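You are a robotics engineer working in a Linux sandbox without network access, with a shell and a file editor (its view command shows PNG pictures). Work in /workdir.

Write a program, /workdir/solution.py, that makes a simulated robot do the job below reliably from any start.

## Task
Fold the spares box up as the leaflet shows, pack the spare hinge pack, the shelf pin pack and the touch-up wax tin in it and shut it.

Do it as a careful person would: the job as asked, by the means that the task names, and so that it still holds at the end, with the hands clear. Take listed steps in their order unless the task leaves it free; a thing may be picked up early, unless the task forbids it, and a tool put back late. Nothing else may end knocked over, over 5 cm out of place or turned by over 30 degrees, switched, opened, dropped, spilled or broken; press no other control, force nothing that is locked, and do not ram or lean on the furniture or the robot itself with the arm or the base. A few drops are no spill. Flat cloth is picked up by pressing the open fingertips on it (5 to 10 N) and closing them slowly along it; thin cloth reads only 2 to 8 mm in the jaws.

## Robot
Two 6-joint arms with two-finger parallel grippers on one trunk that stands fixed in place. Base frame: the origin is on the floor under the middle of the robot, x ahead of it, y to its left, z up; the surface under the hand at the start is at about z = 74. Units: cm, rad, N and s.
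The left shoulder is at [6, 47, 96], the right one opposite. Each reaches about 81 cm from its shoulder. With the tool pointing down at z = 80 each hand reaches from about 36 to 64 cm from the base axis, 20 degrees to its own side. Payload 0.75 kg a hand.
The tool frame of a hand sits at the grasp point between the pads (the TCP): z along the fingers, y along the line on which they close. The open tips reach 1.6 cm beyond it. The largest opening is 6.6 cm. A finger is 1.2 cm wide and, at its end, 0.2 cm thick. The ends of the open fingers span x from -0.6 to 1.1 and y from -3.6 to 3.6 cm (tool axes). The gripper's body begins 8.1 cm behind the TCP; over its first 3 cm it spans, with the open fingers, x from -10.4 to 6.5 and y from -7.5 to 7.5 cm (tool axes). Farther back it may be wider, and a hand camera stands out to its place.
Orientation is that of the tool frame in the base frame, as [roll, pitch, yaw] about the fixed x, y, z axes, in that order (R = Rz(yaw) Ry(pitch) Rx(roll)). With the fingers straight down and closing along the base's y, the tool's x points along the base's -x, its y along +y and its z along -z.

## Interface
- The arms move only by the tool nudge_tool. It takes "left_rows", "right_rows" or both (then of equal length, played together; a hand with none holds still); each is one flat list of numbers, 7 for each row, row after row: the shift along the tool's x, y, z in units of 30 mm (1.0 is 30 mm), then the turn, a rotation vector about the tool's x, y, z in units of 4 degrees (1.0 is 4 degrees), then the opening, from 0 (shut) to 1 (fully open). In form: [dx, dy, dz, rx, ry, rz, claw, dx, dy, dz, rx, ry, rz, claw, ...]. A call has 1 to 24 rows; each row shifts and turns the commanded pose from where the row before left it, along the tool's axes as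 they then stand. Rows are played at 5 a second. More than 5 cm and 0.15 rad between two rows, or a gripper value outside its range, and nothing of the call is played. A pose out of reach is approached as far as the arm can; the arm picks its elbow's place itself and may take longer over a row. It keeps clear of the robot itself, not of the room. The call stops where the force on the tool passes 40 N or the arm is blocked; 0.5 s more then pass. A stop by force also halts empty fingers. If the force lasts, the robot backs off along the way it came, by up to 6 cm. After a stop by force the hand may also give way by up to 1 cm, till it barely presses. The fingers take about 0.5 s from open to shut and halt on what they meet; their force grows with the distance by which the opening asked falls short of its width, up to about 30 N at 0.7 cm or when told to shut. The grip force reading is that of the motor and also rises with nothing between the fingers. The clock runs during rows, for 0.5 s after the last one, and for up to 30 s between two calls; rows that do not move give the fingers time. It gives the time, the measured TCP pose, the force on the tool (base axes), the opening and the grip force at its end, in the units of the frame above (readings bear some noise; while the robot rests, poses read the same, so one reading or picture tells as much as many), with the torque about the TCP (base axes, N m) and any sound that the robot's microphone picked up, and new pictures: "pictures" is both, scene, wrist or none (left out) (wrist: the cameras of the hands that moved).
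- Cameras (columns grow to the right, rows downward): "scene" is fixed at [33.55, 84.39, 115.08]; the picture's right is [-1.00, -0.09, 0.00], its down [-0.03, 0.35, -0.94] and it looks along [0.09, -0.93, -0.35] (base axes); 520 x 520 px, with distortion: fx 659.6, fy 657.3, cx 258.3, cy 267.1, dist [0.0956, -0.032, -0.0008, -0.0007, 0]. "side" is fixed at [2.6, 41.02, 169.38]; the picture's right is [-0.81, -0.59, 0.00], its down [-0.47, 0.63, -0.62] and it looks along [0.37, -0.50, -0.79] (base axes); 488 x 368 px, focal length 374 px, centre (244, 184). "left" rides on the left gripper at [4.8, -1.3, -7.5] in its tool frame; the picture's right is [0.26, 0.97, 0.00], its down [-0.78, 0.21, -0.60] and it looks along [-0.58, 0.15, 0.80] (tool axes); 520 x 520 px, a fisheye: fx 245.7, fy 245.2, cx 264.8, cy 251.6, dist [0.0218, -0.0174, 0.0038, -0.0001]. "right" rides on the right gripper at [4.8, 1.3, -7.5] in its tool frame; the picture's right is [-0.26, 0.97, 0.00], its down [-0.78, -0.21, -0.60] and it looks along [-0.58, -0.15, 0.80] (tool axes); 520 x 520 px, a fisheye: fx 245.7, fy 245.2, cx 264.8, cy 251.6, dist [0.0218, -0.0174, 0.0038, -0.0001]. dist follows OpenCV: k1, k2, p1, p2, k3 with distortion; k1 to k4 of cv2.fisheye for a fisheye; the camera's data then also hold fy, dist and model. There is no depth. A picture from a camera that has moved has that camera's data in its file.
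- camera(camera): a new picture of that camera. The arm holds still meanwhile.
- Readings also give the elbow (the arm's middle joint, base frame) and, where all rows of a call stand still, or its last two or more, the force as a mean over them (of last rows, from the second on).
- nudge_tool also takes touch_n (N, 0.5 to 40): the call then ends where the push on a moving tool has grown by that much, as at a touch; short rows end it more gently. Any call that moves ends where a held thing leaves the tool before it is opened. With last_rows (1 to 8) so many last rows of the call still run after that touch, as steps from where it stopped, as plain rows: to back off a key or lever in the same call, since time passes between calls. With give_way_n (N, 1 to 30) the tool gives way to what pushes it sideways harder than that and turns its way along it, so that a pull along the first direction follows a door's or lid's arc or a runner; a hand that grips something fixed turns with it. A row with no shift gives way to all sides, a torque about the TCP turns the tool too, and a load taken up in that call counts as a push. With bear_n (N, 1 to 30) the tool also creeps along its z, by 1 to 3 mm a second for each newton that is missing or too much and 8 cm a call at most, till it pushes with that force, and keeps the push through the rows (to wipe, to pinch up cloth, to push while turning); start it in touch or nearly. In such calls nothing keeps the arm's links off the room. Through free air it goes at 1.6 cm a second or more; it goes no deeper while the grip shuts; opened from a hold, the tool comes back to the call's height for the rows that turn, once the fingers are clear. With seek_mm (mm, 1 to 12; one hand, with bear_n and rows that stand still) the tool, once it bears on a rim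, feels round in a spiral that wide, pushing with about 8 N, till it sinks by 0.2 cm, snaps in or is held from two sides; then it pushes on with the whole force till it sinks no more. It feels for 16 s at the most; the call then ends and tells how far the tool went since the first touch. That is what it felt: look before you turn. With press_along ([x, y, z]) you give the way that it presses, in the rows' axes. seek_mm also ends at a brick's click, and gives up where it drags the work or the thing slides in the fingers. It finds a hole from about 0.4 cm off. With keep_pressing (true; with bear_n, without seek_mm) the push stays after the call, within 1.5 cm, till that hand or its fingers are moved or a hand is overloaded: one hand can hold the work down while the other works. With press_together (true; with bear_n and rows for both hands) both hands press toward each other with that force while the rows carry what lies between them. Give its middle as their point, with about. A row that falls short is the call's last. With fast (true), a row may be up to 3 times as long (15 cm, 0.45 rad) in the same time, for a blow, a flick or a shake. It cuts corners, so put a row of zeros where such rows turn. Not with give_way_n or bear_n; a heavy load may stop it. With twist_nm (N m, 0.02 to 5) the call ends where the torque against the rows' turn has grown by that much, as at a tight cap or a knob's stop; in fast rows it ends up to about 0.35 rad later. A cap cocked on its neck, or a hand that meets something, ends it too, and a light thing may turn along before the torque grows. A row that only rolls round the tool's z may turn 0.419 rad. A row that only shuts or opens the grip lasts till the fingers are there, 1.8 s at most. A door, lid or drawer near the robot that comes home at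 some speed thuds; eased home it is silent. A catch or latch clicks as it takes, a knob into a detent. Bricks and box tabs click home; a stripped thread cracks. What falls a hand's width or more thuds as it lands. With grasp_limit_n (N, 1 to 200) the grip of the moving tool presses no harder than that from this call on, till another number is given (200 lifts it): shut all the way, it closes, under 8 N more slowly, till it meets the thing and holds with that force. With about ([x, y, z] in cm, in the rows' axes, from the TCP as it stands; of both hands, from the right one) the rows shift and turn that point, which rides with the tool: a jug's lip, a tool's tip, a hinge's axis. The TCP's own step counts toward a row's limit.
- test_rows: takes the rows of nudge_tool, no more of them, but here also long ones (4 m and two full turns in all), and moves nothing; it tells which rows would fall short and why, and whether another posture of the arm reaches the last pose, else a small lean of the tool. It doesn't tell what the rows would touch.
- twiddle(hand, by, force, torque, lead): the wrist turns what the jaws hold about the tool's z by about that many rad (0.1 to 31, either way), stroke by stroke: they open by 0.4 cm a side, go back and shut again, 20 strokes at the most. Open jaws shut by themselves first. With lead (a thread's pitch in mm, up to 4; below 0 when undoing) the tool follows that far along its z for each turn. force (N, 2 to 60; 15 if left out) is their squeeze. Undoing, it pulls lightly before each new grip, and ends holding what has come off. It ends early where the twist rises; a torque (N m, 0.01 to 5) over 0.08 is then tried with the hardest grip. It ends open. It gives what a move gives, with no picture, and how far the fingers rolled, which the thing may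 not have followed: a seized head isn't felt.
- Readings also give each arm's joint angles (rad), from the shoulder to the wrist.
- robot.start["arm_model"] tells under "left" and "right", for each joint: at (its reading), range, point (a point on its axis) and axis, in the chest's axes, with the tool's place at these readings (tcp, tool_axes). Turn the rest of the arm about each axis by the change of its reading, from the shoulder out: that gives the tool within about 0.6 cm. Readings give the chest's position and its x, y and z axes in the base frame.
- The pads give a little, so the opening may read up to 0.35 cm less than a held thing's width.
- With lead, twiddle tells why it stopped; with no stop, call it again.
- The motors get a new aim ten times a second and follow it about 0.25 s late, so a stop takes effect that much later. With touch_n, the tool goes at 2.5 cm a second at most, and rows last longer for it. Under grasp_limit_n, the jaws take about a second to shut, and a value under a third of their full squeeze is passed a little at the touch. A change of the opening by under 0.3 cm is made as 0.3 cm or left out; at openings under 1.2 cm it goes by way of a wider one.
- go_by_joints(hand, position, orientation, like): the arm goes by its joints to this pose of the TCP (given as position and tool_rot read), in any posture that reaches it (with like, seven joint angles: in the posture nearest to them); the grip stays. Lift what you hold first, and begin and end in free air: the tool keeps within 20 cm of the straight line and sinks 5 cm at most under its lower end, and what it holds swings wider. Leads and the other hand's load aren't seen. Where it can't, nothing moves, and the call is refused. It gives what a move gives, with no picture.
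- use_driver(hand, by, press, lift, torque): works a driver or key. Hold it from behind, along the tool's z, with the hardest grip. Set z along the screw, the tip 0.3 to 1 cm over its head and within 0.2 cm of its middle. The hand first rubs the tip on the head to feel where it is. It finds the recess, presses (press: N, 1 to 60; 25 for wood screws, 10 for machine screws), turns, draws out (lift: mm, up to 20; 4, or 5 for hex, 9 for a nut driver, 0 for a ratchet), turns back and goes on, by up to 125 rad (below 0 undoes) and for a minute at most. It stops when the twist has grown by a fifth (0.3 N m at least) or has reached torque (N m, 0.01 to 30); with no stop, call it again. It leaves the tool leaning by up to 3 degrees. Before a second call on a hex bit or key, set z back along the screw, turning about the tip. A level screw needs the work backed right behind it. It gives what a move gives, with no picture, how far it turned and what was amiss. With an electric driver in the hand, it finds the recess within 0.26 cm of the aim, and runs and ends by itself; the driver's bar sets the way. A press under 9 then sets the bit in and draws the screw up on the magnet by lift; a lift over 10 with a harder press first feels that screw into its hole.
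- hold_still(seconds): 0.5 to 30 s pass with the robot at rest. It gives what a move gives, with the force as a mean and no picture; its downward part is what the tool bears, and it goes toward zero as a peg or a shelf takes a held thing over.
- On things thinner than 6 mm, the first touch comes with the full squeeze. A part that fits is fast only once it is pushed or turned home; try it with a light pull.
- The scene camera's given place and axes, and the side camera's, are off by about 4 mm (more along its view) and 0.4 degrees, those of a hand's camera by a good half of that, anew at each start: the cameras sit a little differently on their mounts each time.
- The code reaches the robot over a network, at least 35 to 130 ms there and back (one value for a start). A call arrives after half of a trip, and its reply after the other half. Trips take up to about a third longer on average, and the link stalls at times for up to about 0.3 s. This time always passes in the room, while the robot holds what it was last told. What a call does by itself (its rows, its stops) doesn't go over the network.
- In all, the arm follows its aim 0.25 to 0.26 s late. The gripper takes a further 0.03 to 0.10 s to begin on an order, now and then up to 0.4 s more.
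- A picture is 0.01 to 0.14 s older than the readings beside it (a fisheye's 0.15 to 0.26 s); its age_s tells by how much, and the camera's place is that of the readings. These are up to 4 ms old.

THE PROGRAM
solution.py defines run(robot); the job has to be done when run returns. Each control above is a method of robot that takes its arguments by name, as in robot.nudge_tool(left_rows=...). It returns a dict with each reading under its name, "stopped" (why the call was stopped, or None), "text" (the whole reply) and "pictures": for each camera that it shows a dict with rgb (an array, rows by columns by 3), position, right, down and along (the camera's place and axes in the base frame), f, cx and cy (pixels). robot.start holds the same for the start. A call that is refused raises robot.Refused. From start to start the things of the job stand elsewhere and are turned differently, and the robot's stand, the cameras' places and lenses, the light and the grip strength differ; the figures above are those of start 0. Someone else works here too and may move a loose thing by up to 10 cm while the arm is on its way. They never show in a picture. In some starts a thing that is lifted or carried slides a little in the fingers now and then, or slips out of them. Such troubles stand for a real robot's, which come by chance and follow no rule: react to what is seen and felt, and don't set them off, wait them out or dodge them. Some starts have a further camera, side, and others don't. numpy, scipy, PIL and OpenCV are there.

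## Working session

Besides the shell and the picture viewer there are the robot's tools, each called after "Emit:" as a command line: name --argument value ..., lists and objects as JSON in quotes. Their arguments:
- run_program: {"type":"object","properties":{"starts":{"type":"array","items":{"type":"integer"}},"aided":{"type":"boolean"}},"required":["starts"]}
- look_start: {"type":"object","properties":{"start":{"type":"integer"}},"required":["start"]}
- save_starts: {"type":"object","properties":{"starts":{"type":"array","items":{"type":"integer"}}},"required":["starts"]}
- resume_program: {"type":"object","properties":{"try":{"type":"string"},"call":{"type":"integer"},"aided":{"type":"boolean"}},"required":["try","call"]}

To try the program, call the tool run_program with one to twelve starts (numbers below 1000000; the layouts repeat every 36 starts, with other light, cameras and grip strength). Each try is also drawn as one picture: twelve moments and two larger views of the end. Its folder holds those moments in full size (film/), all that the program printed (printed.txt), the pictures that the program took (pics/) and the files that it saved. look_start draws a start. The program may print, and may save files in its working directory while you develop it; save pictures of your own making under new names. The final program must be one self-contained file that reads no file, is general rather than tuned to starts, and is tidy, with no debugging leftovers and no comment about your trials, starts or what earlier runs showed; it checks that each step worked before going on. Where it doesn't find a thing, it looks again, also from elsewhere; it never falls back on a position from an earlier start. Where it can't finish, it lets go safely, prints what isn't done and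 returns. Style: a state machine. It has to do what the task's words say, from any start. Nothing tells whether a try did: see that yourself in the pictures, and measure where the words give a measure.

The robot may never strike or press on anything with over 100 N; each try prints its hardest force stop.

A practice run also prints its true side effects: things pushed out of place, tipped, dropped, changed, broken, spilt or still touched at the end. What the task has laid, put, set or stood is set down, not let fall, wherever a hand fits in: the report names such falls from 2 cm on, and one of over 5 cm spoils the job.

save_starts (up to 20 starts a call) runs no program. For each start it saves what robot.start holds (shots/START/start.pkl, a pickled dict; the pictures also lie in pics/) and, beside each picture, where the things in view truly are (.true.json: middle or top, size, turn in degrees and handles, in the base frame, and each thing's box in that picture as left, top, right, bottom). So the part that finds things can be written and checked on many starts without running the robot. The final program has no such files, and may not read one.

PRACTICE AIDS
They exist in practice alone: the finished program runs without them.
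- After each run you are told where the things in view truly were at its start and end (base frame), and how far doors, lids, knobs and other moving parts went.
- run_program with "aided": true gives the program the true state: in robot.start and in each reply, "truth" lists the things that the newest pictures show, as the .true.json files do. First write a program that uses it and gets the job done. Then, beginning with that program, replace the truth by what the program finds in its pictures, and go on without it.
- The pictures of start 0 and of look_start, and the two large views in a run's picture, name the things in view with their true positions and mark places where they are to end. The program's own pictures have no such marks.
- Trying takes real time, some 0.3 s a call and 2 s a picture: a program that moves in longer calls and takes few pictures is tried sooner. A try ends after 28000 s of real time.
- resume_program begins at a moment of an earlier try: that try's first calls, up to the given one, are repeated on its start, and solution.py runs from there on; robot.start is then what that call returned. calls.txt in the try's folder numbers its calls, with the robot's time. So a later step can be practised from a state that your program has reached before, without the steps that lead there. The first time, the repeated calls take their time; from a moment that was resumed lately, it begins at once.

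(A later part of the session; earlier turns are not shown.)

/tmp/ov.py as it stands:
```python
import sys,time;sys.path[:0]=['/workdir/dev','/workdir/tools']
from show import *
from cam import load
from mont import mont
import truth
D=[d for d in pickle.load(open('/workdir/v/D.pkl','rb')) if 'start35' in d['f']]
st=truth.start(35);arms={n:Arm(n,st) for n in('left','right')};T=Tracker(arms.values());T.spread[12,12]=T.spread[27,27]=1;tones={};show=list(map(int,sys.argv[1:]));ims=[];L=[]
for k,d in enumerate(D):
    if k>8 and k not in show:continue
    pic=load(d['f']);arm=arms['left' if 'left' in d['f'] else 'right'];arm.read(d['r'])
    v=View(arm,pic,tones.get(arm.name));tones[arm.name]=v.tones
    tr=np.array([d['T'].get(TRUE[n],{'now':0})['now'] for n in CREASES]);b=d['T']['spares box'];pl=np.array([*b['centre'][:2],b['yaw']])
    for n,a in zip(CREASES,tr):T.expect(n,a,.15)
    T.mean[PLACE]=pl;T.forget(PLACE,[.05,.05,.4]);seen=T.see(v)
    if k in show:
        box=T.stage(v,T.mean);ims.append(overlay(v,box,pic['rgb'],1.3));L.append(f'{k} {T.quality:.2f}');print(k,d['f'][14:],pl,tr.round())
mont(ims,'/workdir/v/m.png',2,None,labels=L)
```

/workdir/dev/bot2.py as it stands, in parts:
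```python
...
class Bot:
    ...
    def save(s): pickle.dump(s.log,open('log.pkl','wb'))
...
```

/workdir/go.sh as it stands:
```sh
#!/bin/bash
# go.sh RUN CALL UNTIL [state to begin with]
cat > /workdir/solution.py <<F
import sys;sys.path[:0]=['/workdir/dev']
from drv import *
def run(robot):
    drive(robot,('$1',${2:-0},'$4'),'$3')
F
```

Emit:
run_program --starts '[36]'

```text
start 36: the program ran to its end; ended at 730 s after 319 calls; force stops 0; side effects: spares box lid is still touched; spares box right dust is still touched; spares box left dust is still touched; picture: runs/074_start36/film.png
truly, at the start (base frame, cm): spares box middle [44.1, -24.0, 74.1], turned 4.0 degrees; spare hinge pack middle [53.8, -55.8, 75.2], turned -104.0 degrees; spares box inside top [44.1, -23.9, 74.3], turned 4.0 degrees; shelf pin pack middle [34.1, -53.1, 75.1], turned -107.0 degrees; touch-up wax tin middle [52.5, 31.9, 75.2], turned 135.0 degrees; spares box left lid wing middle [31.5, -2.3, 74.1], turned to 0.0 degrees (shut 90.0, open 0.0); spares box left front ear middle [32.5, -36.0, 74.1], turned to -0.0 degrees (shut 90.0, open 0.0); spares box left back ear middle [31.1, -13.6, 74.1], turned to 0.0 degrees (shut 90.0, open 0.0); spares box lid middle [42.7, -1.9, 74.1], turned to 0.0 degrees (shut 90.0, open 0.0); spares box lid flap middle [42.1, 8.4, 74.1], turned to 0.0 degrees (shut 90.0, open 0.0); spares box back wall middle [43.4, -12.7, 74.1], turned to -0.0 degrees (shut 90.0, open 0.0); spares box inner wall middle [45.2, -41.2, 74.1], turned to -0.0 degrees (shut 90.0, open 0.0); spares box wall top middle [45.0, -38.3, 74.1], turned to -0.0 degrees (shut 90.0, open 0.0); spares box front wall middle [44.8, -35.3, 74.1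], turned to -0.0 degrees (shut 90.0, open 0.0); spares box left side middle [31.8, -24.8, 74.1], turned to 0.0 degrees (shut 90.0, open 0.0); spares box right lid wing middle [53.9, -0.9, 74.1], turned to 0.0 degrees (shut 90.0, open 0.0)
truly, at the end (base frame, cm): spares box middle [38.3, -21.6, 78.0], turned 94.0 degrees; spare hinge pack middle [53.8, -55.8, 75.2], turned -104.0 degrees; spares box inside top [38.2, -21.6, 78.2], turned 94.0 degrees; shelf pin pack middle [34.1, -53.1, 75.1], turned -107.0 degrees; touch-up wax tin middle [52.5, 31.9, 75.2], turned 135.0 degrees; spares box left back ear middle [28.9, -33.2, 83.0], turned to -26.1 degrees (shut 90.0, open 0.0); spares box left lid wing middle [17.3, -34.3, 83.5], turned to 0.9 degrees (shut 90.0, open 0.0); spares box left side middle [39.5, -31.2, 80.5], turned to 91.9 degrees (shut 90.0, open 0.0); spares box back wall middle [27.3, -22.3, 80.7], turned to 1.5 degrees (shut 90.0, open 0.0); spares box lid middle [16.9, -23.0, 83.6], turned to 1.1 degrees (shut 90.0, open 0.0); spares box left front ear middle [50.1, -32.0, 78.0], turned to -30.6 degrees (shut 90.0, open 0.0); spares box lid flap middle [7.0, -23.7, 86.4], turned to 0.0 degrees (shut 90.0, open 0.0); spares box right back ear middle [26.8, -10.2, 81.6], turned to 0.1 degrees (shut 90.0, open 0.0); spares box right lid wing middle [15.9, -11.8, 83.9], turned to 1.0 degrees (shut 90.0, open 0.0); spares box front wall middle [49.3, -20.9, 75.6], turned to 2.3 degrees (shut 90.0, open 0.0); spares box right side middle [37.7, -9.4, 79.0], turned to 16.8 degrees (shut 90.0, open 0.0)
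truly, parts that move: spares box left lid wing turns from 90 (shut) to 0 (open) degrees: 0 at the start, 0 to 1.2 on the way, 0.9 at the end; spares box left front ear turns from 90 (shut) to 0 (open) degrees: -0 at the start, -57.4 to 0.2 on the way, -30.6 at the end; spares box left back ear turns from 90 (shut) to 0 (open) degrees: 0 at the start, -57.4 to 0.1 on the way, -26.1 at the end; spares box lid turns from 90 (shut) to 0 (open) degrees: 0 at the start, -0.1 to 1.5 on the way, 1.1 at the end; spares box lid flap turns from 90 (shut) to 0 (open) degrees: 0 at the start, 0 to 0.1 on the way, 0 at the end; spares box back wall turns from 90 (shut) to 0 (open) degrees: -0 at the start, -2.3 to 3.6 on the way, 1.5 at the end; spares box inner wall turns from 90 (shut) to 0 (open) degrees: -0 at the start, -0 to 2.1 on the way, 1.8 at the end; spares box wall top turns from 90 (shut) to 0 (open) degrees: -0 at the start, -0 to 2.2 on the way, 1.9 at the end
sides: can't make out the far side
recover: can't make out the box
recover: can't make out the box
recover: can't make out the box
recover: can't make out the box
Not done: sides, crease inner wall, ears, front wall, back wall, lid flaps, pack, lift lid, shut, tuck, check
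```

View /workdir/runs/074_start36/film.png

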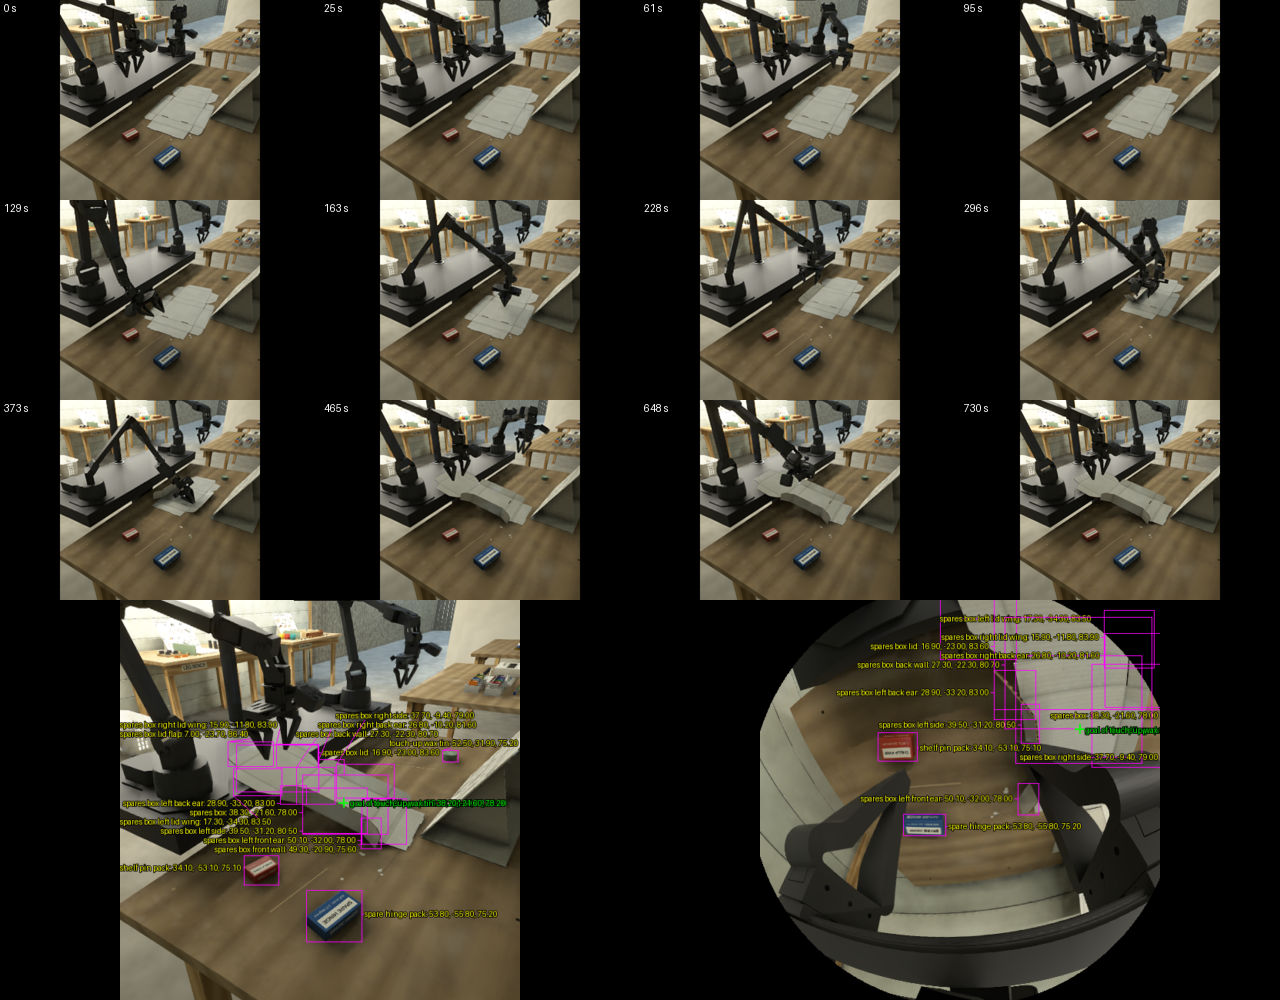

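```bash
cd /workdir && cat runs/074_start36/calls.txt | cut -c1-150 | sed -n '95,215p'
```

```text
95 205.0 s nudge_tool
96 205.2 s camera
97 206.4 s nudge_tool
98 208.4 s nudge_tool
99 209.7 s nudge_tool
100 210.8 s nudge_tool
101 211.9 s nudge_tool
102 214.6 s nudge_tool
103 217.4 s nudge_tool
104 221.9 s nudge_tool
105 222.9 s nudge_tool
106 223.8 s nudge_tool
107 225.2 s nudge_tool
108 227.7 s nudge_tool
109 229.0 s nudge_tool
110 229.9 s go_by_joints
111 231.4 s nudge_tool
112 231.5 s camera
113 237.4 s nudge_tool
114 238.5 s nudge_tool
115 244.6 s nudge_tool
116 246.5 s nudge_tool
117 247.8 s nudge_tool
118 248.0 s camera
119 249.1 s nudge_tool
120 250.8 s nudge_tool
121 252.3 s nudge_tool
122 253.6 s nudge_tool
123 259.1 s nudge_tool
124 260.3 s nudge_tool
125 261.6 s nudge_tool
126 261.8 s camera
127 262.9 s nudge_tool
128 265.0 s nudge_tool
129 266.3 s nudge_tool
130 269.8 s nudge_tool
131 272.3 s nudge_tool
132 274.2 s nudge_tool
133 275.3 s nudge_tool
134 295.9 s hold_still
135 298.8 s nudge_tool
136 299.9 s nudge_tool
137 301.2 s nudge_tool
138 301.3 s camera
139 307.4 s nudge_tool
140 308.6 s nudge_tool
141 309.9 s nudge_tool
142 311.8 s nudge_tool
143 323.9 s nudge_tool
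144 325.3 s nudge_tool
145 331.4 s nudge_tool
146 333.2 s nudge_tool
147 334.5 s nudge_tool
148 334.6 s camera
149 336.0 s nudge_tool
150 337.7 s nudge_tool
151 339.4 s nudge_tool
152 341.5 s nudge_tool
153 342.7 s nudge_tool
154 344.2 s nudge_tool
155 345.5 s nudge_tool
156 345.7 s camera
157 351.6 s nudge_tool
158 356.9 s nudge_tool
159 358.1 s nudge_tool
160 358.3 s camera
161 359.5 s nudge_tool
162 361.6 s nudge_tool
163 363.1 s nudge_tool
164 365.8 s nudge_tool
165 369.2 s nudge_tool
166 373.2 s nudge_tool
167 374.6 s nudge_tool
168 377.3 s nudge_tool
169 378.5 s nudge_tool
170 378.7 s camera
171 384.4 s nudge_tool
172 385.7 s nudge_tool
173 385.8 s camera
174 390.7 s nudge_tool
175 391.9 s nudge_tool
176 392.1 s camera
177 395.5 s nudge_tool
178 396.8 s nudge_tool
179 396.9 s camera
180 400.1 s nudge_tool
181 401.4 s nudge_tool
182 401.5 s camera
183 408.5 s nudge_tool
184 411.2 s nudge_tool
185 416.8 s nudge_tool
186 420.7 s nudge_tool
187 421.9 s nudge_tool
188 422.0 s camera
189 428.9 s nudge_tool
190 433.2 s nudge_tool
191 434.5 s nudge_tool
192 434.8 s camera
193 440.7 s nudge_tool
194 442.0 s nudge_tool
195 442.1 s camera
196 446.1 s nudge_tool
197 447.4 s nudge_tool
198 447.5 s camera
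199 449.8 s go_by_joints
200 450.6 s go_by_joints
201 453.1 s nudge_tool
202 454.3 s nudge_tool
203 454.5 s camera
204 460.6 s nudge_tool
205 461.9 s nudge_tool
206 462.1 s camera
207 465.4 s nudge_tool
208 466.7 s nudge_tool
209 466.8 s camera
210 470.3 s nudge_tool
211 471.8 s nudge_tool
212 472.0 s camera
213 477.9 s nudge_tool
214 481.6 s nudge_tool
215 482.8 s nudge_tool
```

```bash
cd /workdir && ls runs/074_start36/pics | sed -n '30,60p' | tr '\n' ' '; ls runs/074_start36/film; cat tools/ov.py; cat tools/lg2.py; cat dev/base.py
```

```text
049_left.png 054_left.json 054_left.png 058_left.json 058_left.png 063_left.json 063_left.png 076_right.json 076_right.png 083_right.json 083_right.png 088_right.json 088_right.png 093_right.json 093_right.png 105_right.json 105_right.png 117_right.json 117_right.png 122_right.json 122_right.png 140_right.json 140_right.png 147_left.json 147_left.png 156_right.json 156_right.png 170_right.json 170_right.png 182_right.json 182_right.png 00_0s.png
01_25s.png
02_61s.png
03_95s.png
04_129s.png
05_163s.png
06_228s.png
07_296s.png
08_373s.png
09_465s.png
10_648s.png
11_730s.png
"python3 tools/ov.py RUN call... : refit logged pictures, draw overlays to v/ov.png"
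import sys,json;sys.path[:0]=['/workdir/dev']
from drv import *
from show import overlay,Image
def load(run):
    d=sorted(glob.glob('/workdir/runs/'+run+'*'))[0];L=pickle.load(open(d+'/log.pkl','rb'))
    m=re.search(r'#(\d+)',open(d+('/trace.txt' if os.path.exists(d+'/trace.txt') else '/printed.txt')).read());n0=int(m[1]) if m else 0
    snap=pickle.load(open(sorted(glob.glob(d+'/snap_*.pkl'))[0],'rb'))
    files=sorted((f for f in glob.glob(d+'/pics/*.png') if not os.path.basename(f).startswith('000_')),key=lambda f:int(os.path.basename(f).split('_')[0]))
    pics=[(i,e) for i,e in enumerate(L,n0+1) if 'pic' in e];files=files[-len(pics):]
    return snap,{i:(e,f) for (i,e),f in zip(pics,files)}
def rebuild(snap,e,f):
    p=e['pic'];tr=snap['tracker'];tr.flip=p['flip'];tr.adopt(p['mean'].copy(),p['spread'].copy())
    arm=tr.arms[p['hand']=='right'];arm.angles=p['joints'];arm.width=p['width']
    pic=json.load(open(f[:-3]+'json'));pic['rgb']=np.array(Image.open(f).convert('RGB'));pic['position']=np.array(pic['position'])
    return tr,View(arm,pic,p['tones']),pic['rgb']
def versus(tr,e,names=None):
    T=e['T'];b=tr.box;t=T['spares box']
    return ' '.join(f"{short(n)}={b[n]:.0f}({tr.doubt(n):.0f})/{T[true_name(n,b.flip)]['now']:.0f}" for n in CREASES if true_name(n,b.flip) in T and (abs(b[n]-T[true_name(n,b.flip)]['now'])>2.5 or tr.doubt(n)>3))+' e%.1f,%.1f,%.0f'%(b.place[0]-t['centre'][0],b.place[1]-t['centre'][1],(b.place[2]-t['yaw']+90)%180-90)
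if __name__=='__main__':
    snap,P=load(sys.argv[1]);ims=[]
    if len(sys.argv)<3: print(list(P))
    for c in sys.argv[2:]:
        e,f=P[int(c)];tr,v,rgb=rebuild(snap,e,f);ok=tr.see(v,13);print(c,ok,'q%.2f'%tr.quality,versus(tr,e))
        ims.append(overlay(v,tr.stage(v,tr.mean),rgb,1.2 if len(sys.argv)<5 else .95))
    if ims:
        n=min(3,len(ims));w,h=ims[0].size;S=Image.new('RGB',(w*n,h*((len(ims)+n-1)//n)))
        for k,im in enumerate(ims):S.paste(im,(k%n*w,k//n*h))
        S.save('/workdir/v/ov.png')
"python3 tools/lg2.py RUN first last hand names... : per-call log (call numbers as in the job)"
import sys;sys.path[:0]=['/workdir/dev']
from drv import *
d=sorted(glob.glob('/workdir/runs/'+sys.argv[1]+'*'))[0];L=pickle.load(open(d+'/log.pkl','rb'))
m=re.search(r'#(\d+)',open(d+('/trace.txt' if os.path.exists(d+'/trace.txt') else '/printed.txt')).read());n0=int(m[1]) if m else 0
a,b,h=int(sys.argv[2]),int(sys.argv[3]),{'l':'left','r':'right'}[sys.argv[4]];box=None
for i,e in enumerate(L,n0+1):
    if 'pic' in e: p=e['pic'];box=Box(p['mean'][PLACE],p['mean'][ANGLES],p['flip'])
    if a<=i<=b and 'arms' in e:
        r=e['r'];A=e['arms'][h];T=e['T'];t=T['spares box']
        print(i,'aim',box.local(A['aim'].p).round(1),'err',((A['pose'].p-A['aim'].p)@box.R).round(1),'w%.1f %.0fN'%(r[h+'_grip_width'],r[h+'_grip_force']),'F',np.round(r[h+'_force']).astype(int),' '.join('%.0f'%T[true_name(n,box.flip)]['now'] if true_name(n,box.flip) in T else '-' for n in sys.argv[5:]),t['centre'][:2],int(t['yaw']),*re.findall('heard:.*',r['text']),(r['stopped'] or '')[:60])
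"dev hooks: loads src/*.py into one namespace, adds truth, logging and resume"
import sys,glob,pickle,copy,os,time,traceback
sys.path[:0]=['/workdir/tools','/workdir/dev']
for _f in sorted(glob.glob('/workdir/src/[a-z]_*.py')): exec(compile(open(_f).read(),_f,'exec'))
np.set_printoptions(precision=2,suppress=True,linewidth=200)
def true_name(n,flip=1):
    a,b=('left','right')[::flip]
    return n.replace('near',a).replace('far',b).replace('wing','lid wing').replace('flap','lid flap')
def short(n): return {'inner wall':'in','wall top':'top','lid':'lid','flap':'flap'}.get(n) or ''.join(w[0] for w in n.split())
```

```bash
cd /workdir && ./go.sh 0 0 crease_inner_wall && python3 -c "
from PIL import Image
import glob
fs=sorted(glob.glob('runs/074_start36/pics/*.png'),key=lambda f:int(f.split('/')[-1].split('_')[0]))
print([f.split('/')[-1] for f in fs][24:36])
ims=[Image.open(f).convert('RGB').resize((400,400)) for f in fs[27:33]]
S=Image.new('RGB',(1200,800))
for k,im in enumerate(ims):S.paste(im,(k%3*400,k//3*400))
S.save('v/a.png')"
```

```text
['122_right.png', '140_right.png', '147_left.png', '156_right.png', '170_right.png', '182_right.png', '190_right.png', '195_right.png', '206_right.png', '209_right.png', '212_right.png', '216_right.png']
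```

Emit:
run_program --starts '[36]' --aided true

```text
start 36: the program ran to its end; ended at 543 s after 255 calls; force stops 0; side effects: none; picture: runs/075_start36/film.png
truly, at the start (base frame, cm): spares box middle [44.1, -24.0, 74.1], turned 4.0 degrees; spare hinge pack middle [53.8, -55.8, 75.2], turned -104.0 degrees; spares box inside top [44.1, -23.9, 74.3], turned 4.0 degrees; shelf pin pack middle [34.1, -53.1, 75.1], turned -107.0 degrees; touch-up wax tin middle [52.5, 31.9, 75.2], turned 135.0 degrees; spares box left lid wing middle [31.5, -2.3, 74.1], turned to 0.0 degrees (shut 90.0, open 0.0); spares box left front ear middle [32.5, -36.0, 74.1], turned to -0.0 degrees (shut 90.0, open 0.0); spares box left back ear middle [31.1, -13.6, 74.1], turned to 0.0 degrees (shut 90.0, open 0.0); spares box lid middle [42.7, -1.9, 74.1], turned to 0.0 degrees (shut 90.0, open 0.0); spares box lid flap middle [42.1, 8.4, 74.1], turned to 0.0 degrees (shut 90.0, open 0.0); spares box back wall middle [43.4, -12.7, 74.1], turned to -0.0 degrees (shut 90.0, open 0.0); spares box inner wall middle [45.2, -41.2, 74.1], turned to -0.0 degrees (shut 90.0, open 0.0); spares box wall top middle [45.0, -38.3, 74.1], turned to -0.0 degrees (shut 90.0, open 0.0); spares box front wall middle [44.8, -35.3, 74.1], turned to -0.0 degrees (shut 90.0, open 0.0); spares box left side middle [31.8, -24.8, 74.1], turned to 0.0 degrees (shut 90.0, open 0.0); spares box right lid wing middle [53.9, -0.9, 74.1], turned to 0.0 degrees (shut 90.0, open 0.0)
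truly, at the end (base frame, cm): spares box middle [34.3, -6.3, 74.1], turned -6.0 degrees; spare hinge pack middle [53.8, -55.8, 75.2], turned -104.0 degrees; spares box inside top [34.3, -6.2, 74.3], turned -6.0 degrees; shelf pin pack middle [34.1, -53.1, 75.1], turned -107.0 degrees; touch-up wax tin middle [52.5, 31.9, 75.2], turned 135.0 degrees; spares box back wall middle [35.5, 4.9, 74.1], turned to 0.0 degrees (shut 90.0, open 0.0); spares box left side middle [24.7, -5.3, 76.8], turned to 89.6 degrees (shut 90.0, open 0.0); spares box right front ear middle [43.5, -18.5, 76.8], turned to -13.4 degrees (shut 90.0, open 0.0); spares box right side middle [44.0, -7.3, 76.8], turned to 87.6 degrees (shut 90.0, open 0.0); spares box left back ear middle [23.9, 5.4, 76.8], turned to -39.9 degrees (shut 90.0, open 0.0); spares box right back ear middle [45.9, 3.7, 76.8], turned to -13.4 degrees (shut 90.0, open 0.0); spares box front wall middle [33.1, -17.6, 74.2], turned to 0.1 degrees (shut 90.0, open 0.0); spares box wall top middle [32.8, -20.6, 74.2], turned to 0.0 degrees (shut 90.0, open 0.0); spares box lid middle [36.6, 15.7, 74.1], turned to -0.0 degrees (shut 90.0, open 0.0); spares box left front ear middle [21.7, -15.6, 76.8], turned to -39.8 degrees (shut 90.0, open 0.0); spares box inner wall middle [32.5, -23.5, 74.2], turned to 0.0 degrees (shut 90.0, open 0.0)
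truly, parts that move: spares box left lid wing turns from 90 (shut) to 0 (open) degrees: 0 at the start, 0 to 0.3 on the way, 0.2 at the end; spares box left front ear turns from 90 (shut) to 0 (open) degrees: -0 at the start, -70.8 to 0.2 on the way, -39.8 at the end; spares box left back ear turns from 90 (shut) to 0 (open) degrees: 0 at the start, -70.8 to 0.1 on the way, -39.9 at the end; spares box lid turns from 90 (shut) to 0 (open) degrees: 0 at the start, -0.1 to 0.2 on the way, -0 at the end; spares box lid flap turns from 90 (shut) to 0 (open) degrees: 0 at the start, 0 to 0.1 on the way, 0 at the end; spares box back wall turns from 90 (shut) to 0 (open) degrees: -0 at the start, -0.2 to 0.4 on the way, 0 at the end; spares box inner wall turns from 90 (shut) to 0 (open) degrees: -0 at the start, -0 to -0 on the way, 0 at the end; spares box wall top turns from 90 (shut) to 0 (open) degrees: -0 at the start, -0 to -0 on the way, 0 at the end
END 255 41 gap 180
```

View /workdir/v/a.png

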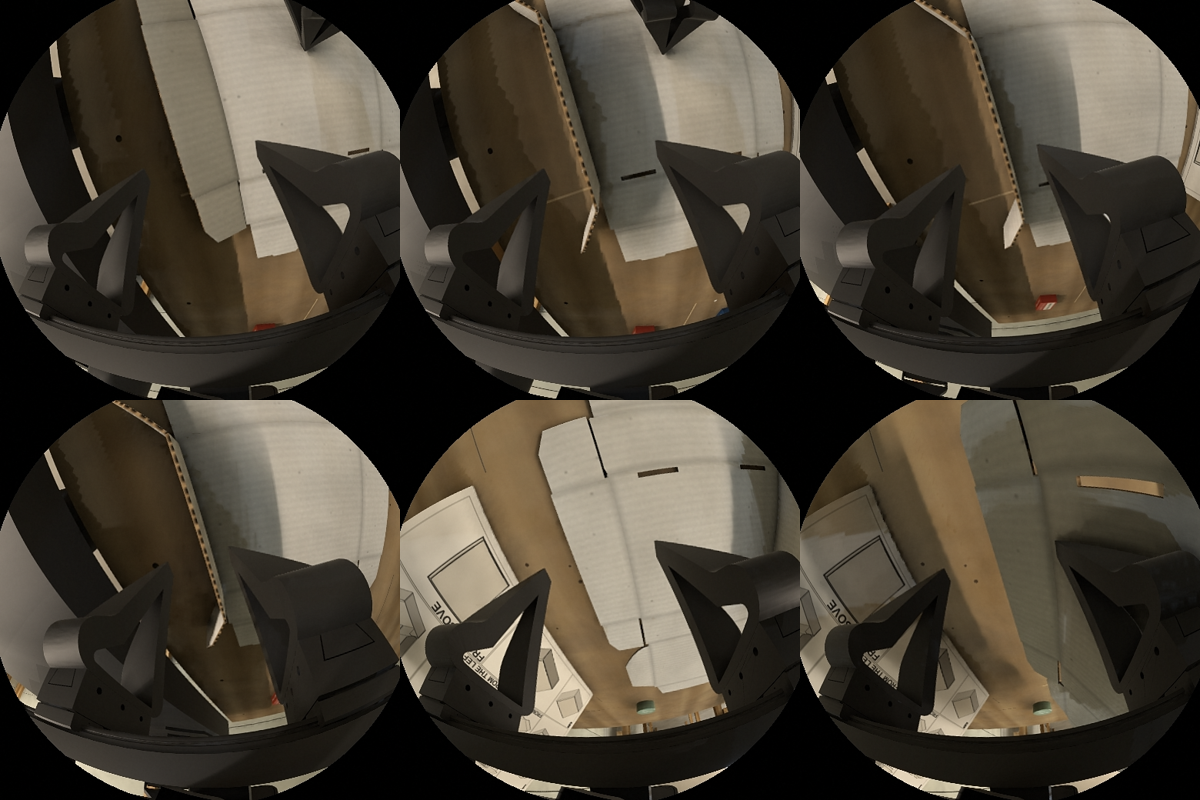

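```bash
cd /workdir && cat runs/075_start36/trace.txt | cut -c1-160 | tail -42; ls runs/074_start36/pics/*.png | xargs -n1 basename | tr '\n' ' ' | cut -c1-900; grep camera runs/074_start36/calls.txt | awk '{print $1,$2}' | tr '\n' ';'
```

```text
== survey #0 t=0 
== sides #78 t=163  @44.2,-24.0,4 e-0.0,-0.0,-0
#78 drag r [40.5 -6.   3.6]
#92   look r 1p q0.92  @41.5,-7.2,2 e-0.1,0.0,0
#92 prise r near side
#111   look r 1p q0.91 ns=20/19 @42.3,-6.8,3 e-0.1,0.1,-0
#111 prise r near side
#130   look r 2p q0.88 ns=44/43 @44.0,-6.4,4 e-0.2,0.1,-0
#130 drag r [39.8 -4.   3.8]
#144   look r 1p q0.90  @41.1,-4.5,4 e-0.0,0.1,-0
#144 press l
#154 fold_over r
#174   look r 2p q0.94 ns=95/95 @41.3,-4.5,4 e-0.0,0.1,-0
#177 slide r [35.2 -6.  -4. ]
#191   look r 1p q0.68  @35.0,-5.8,-3 e-0.3,0.3,1
#191 prise r far side
#208   look r 1p q0.88 fs=21/21 @34.7,-6.0,-4 e-0.1,0.0,-0
#208 prise r far side
#223   look r 1p q0.90 fs=37/37 @34.3,-5.9,-5 e-0.1,0.1,-0
#223 press l
#232 fold_over r
#253   look r 2p q0.75 fs=87/88 @34.2,-6.3,-6 e-0.1,0.0,0
END ns=92/90 nfe=-41/-40 nbe=-40/-40 fs=87/88 ffe=-13/-13 fbe=-30/-13 @34.2,-6.3,-6 e-0.1,0.0,0 255 41
000_left.png 000_right.png 000_scene.png 000_side.png 007_left.png 011_left.png 014_left.png 018_left.png 022_left.png 027_right.png 031_right.png 034_right.png 038_right.png 042_right.png 049_left.png 054_left.png 058_left.png 063_left.png 076_right.png 083_right.png 088_right.png 093_right.png 105_right.png 117_right.png 122_right.png 140_right.png 147_left.png 156_right.png 170_right.png 182_right.png 190_right.png 195_right.png 206_right.png 209_right.png 212_right.png 216_right.png 219_right.png 226_left.png 230_left.png 234_left.png 237_left.png 242_left.png 245_left.png 249_left.png 252_left.png 256_right.png 260_right.png 263_right.png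 266_right.png 274_left.png 278_left.png 281_left.png 284_left.png 289_right.png 292_right.png 295_right.png 298_right.png 306_left.png 310_left.png 313_left.png 317_left.png 321_right.png 324_right.png 327_right.png 331_right.png 338_left.png 342_l
6 7.2;9 12.1;12 16.3;15 21.1;18 24.9;22 33.6;25 37.5;28 41.8;31 46.6;34 50.4;39 64.5;43 74.8;46 80.8;50 88.8;60 116.2;65 130.8;69 140.1;73 148.7;82 176.7;92 194.2;96 205.2;112 231.5;118 248.0;126 261.8;138 301.3;148 334.6;156 345.7;160 358.3;170 378.7;173 385.8;176 392.1;179 396.9;182 401.5;188 422.0;192 434.8;195 442.1;198 447.5;203 454.5;206 462.1;209 466.8;212 472.0;216 483.0;219 490.9;222 498.2;225 505.7;232 522.4;236 531.4;239 536.2;242 543.8;246 554.9;249 562.7;252 569.9;255 577.7;262 594.1;266 603.3;269 608.0;272 615.5;276 626.8;279 634.3;282 641.6;285 649.0;292 665.8;296 675.0;299 679.6;302 686.8;306 697.4;309 704.9;312 712.0;315 719.5;
```

```bash
cd /workdir && python3 -c "
from PIL import Image
d='runs/074_start36/'
ims=[Image.open(d+'pics/182_right.png').convert('RGB').crop((220,60,520,360)).resize((600,600),Image.LANCZOS),Image.open(d+'film/08_373s.png').convert('RGB').crop((200,170,440,410)).resize((600,600),Image.LANCZOS),Image.open(d+'pics/190_right.png').convert('RGB').resize((600,600)),Image.open(d+'pics/195_right.png').convert('RGB').resize((600,600))]
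S=Image.new('RGB',(1200,1200))
for k,im in enumerate(ims):S.paste(im,(k%2*600,k//2*600))
S.save('v/a.png')"
```

```text
(no output)
```

View /workdir/v/a.png

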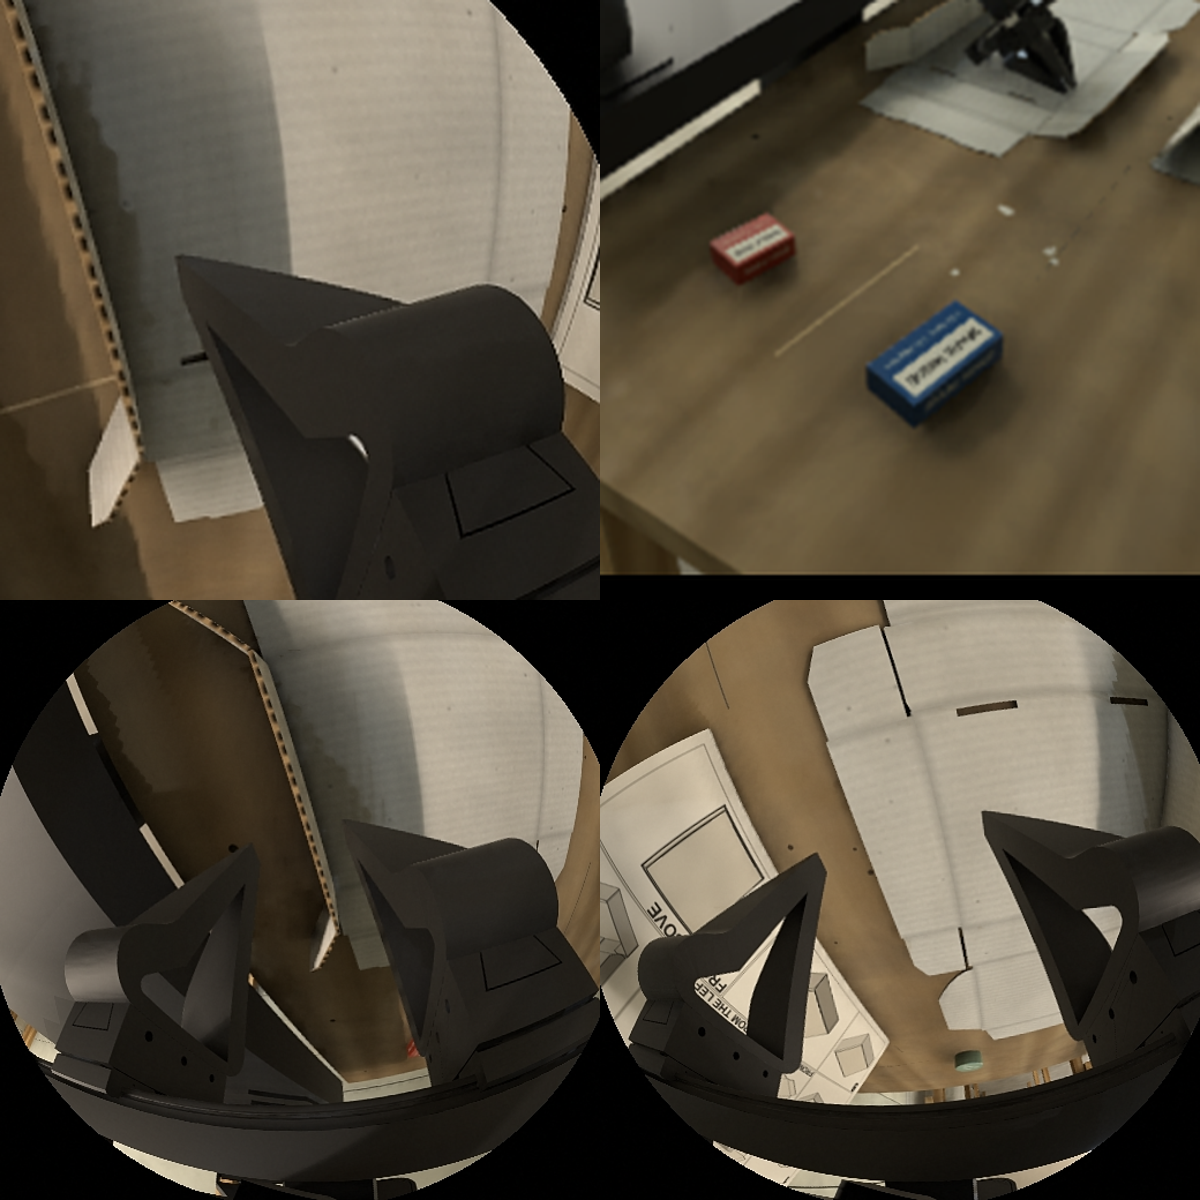

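```bash
cd /workdir && python3 -c "
from PIL import Image
d='runs/074_start36/'
ims=[Image.open(d+'pics/206_right.png').convert('RGB').crop((220,20,520,320)).resize((500,500),Image.LANCZOS)]+[Image.open(d+'pics/%d_right.png'%k).convert('RGB').resize((500,500)) for k in (209,212,216)]
S=Image.new('RGB',(1000,1000))
for k,im in enumerate(ims):S.paste(im,(k%2*500,k//2*500))
S.save('v/a.png')"
```

```text
(no output)
```

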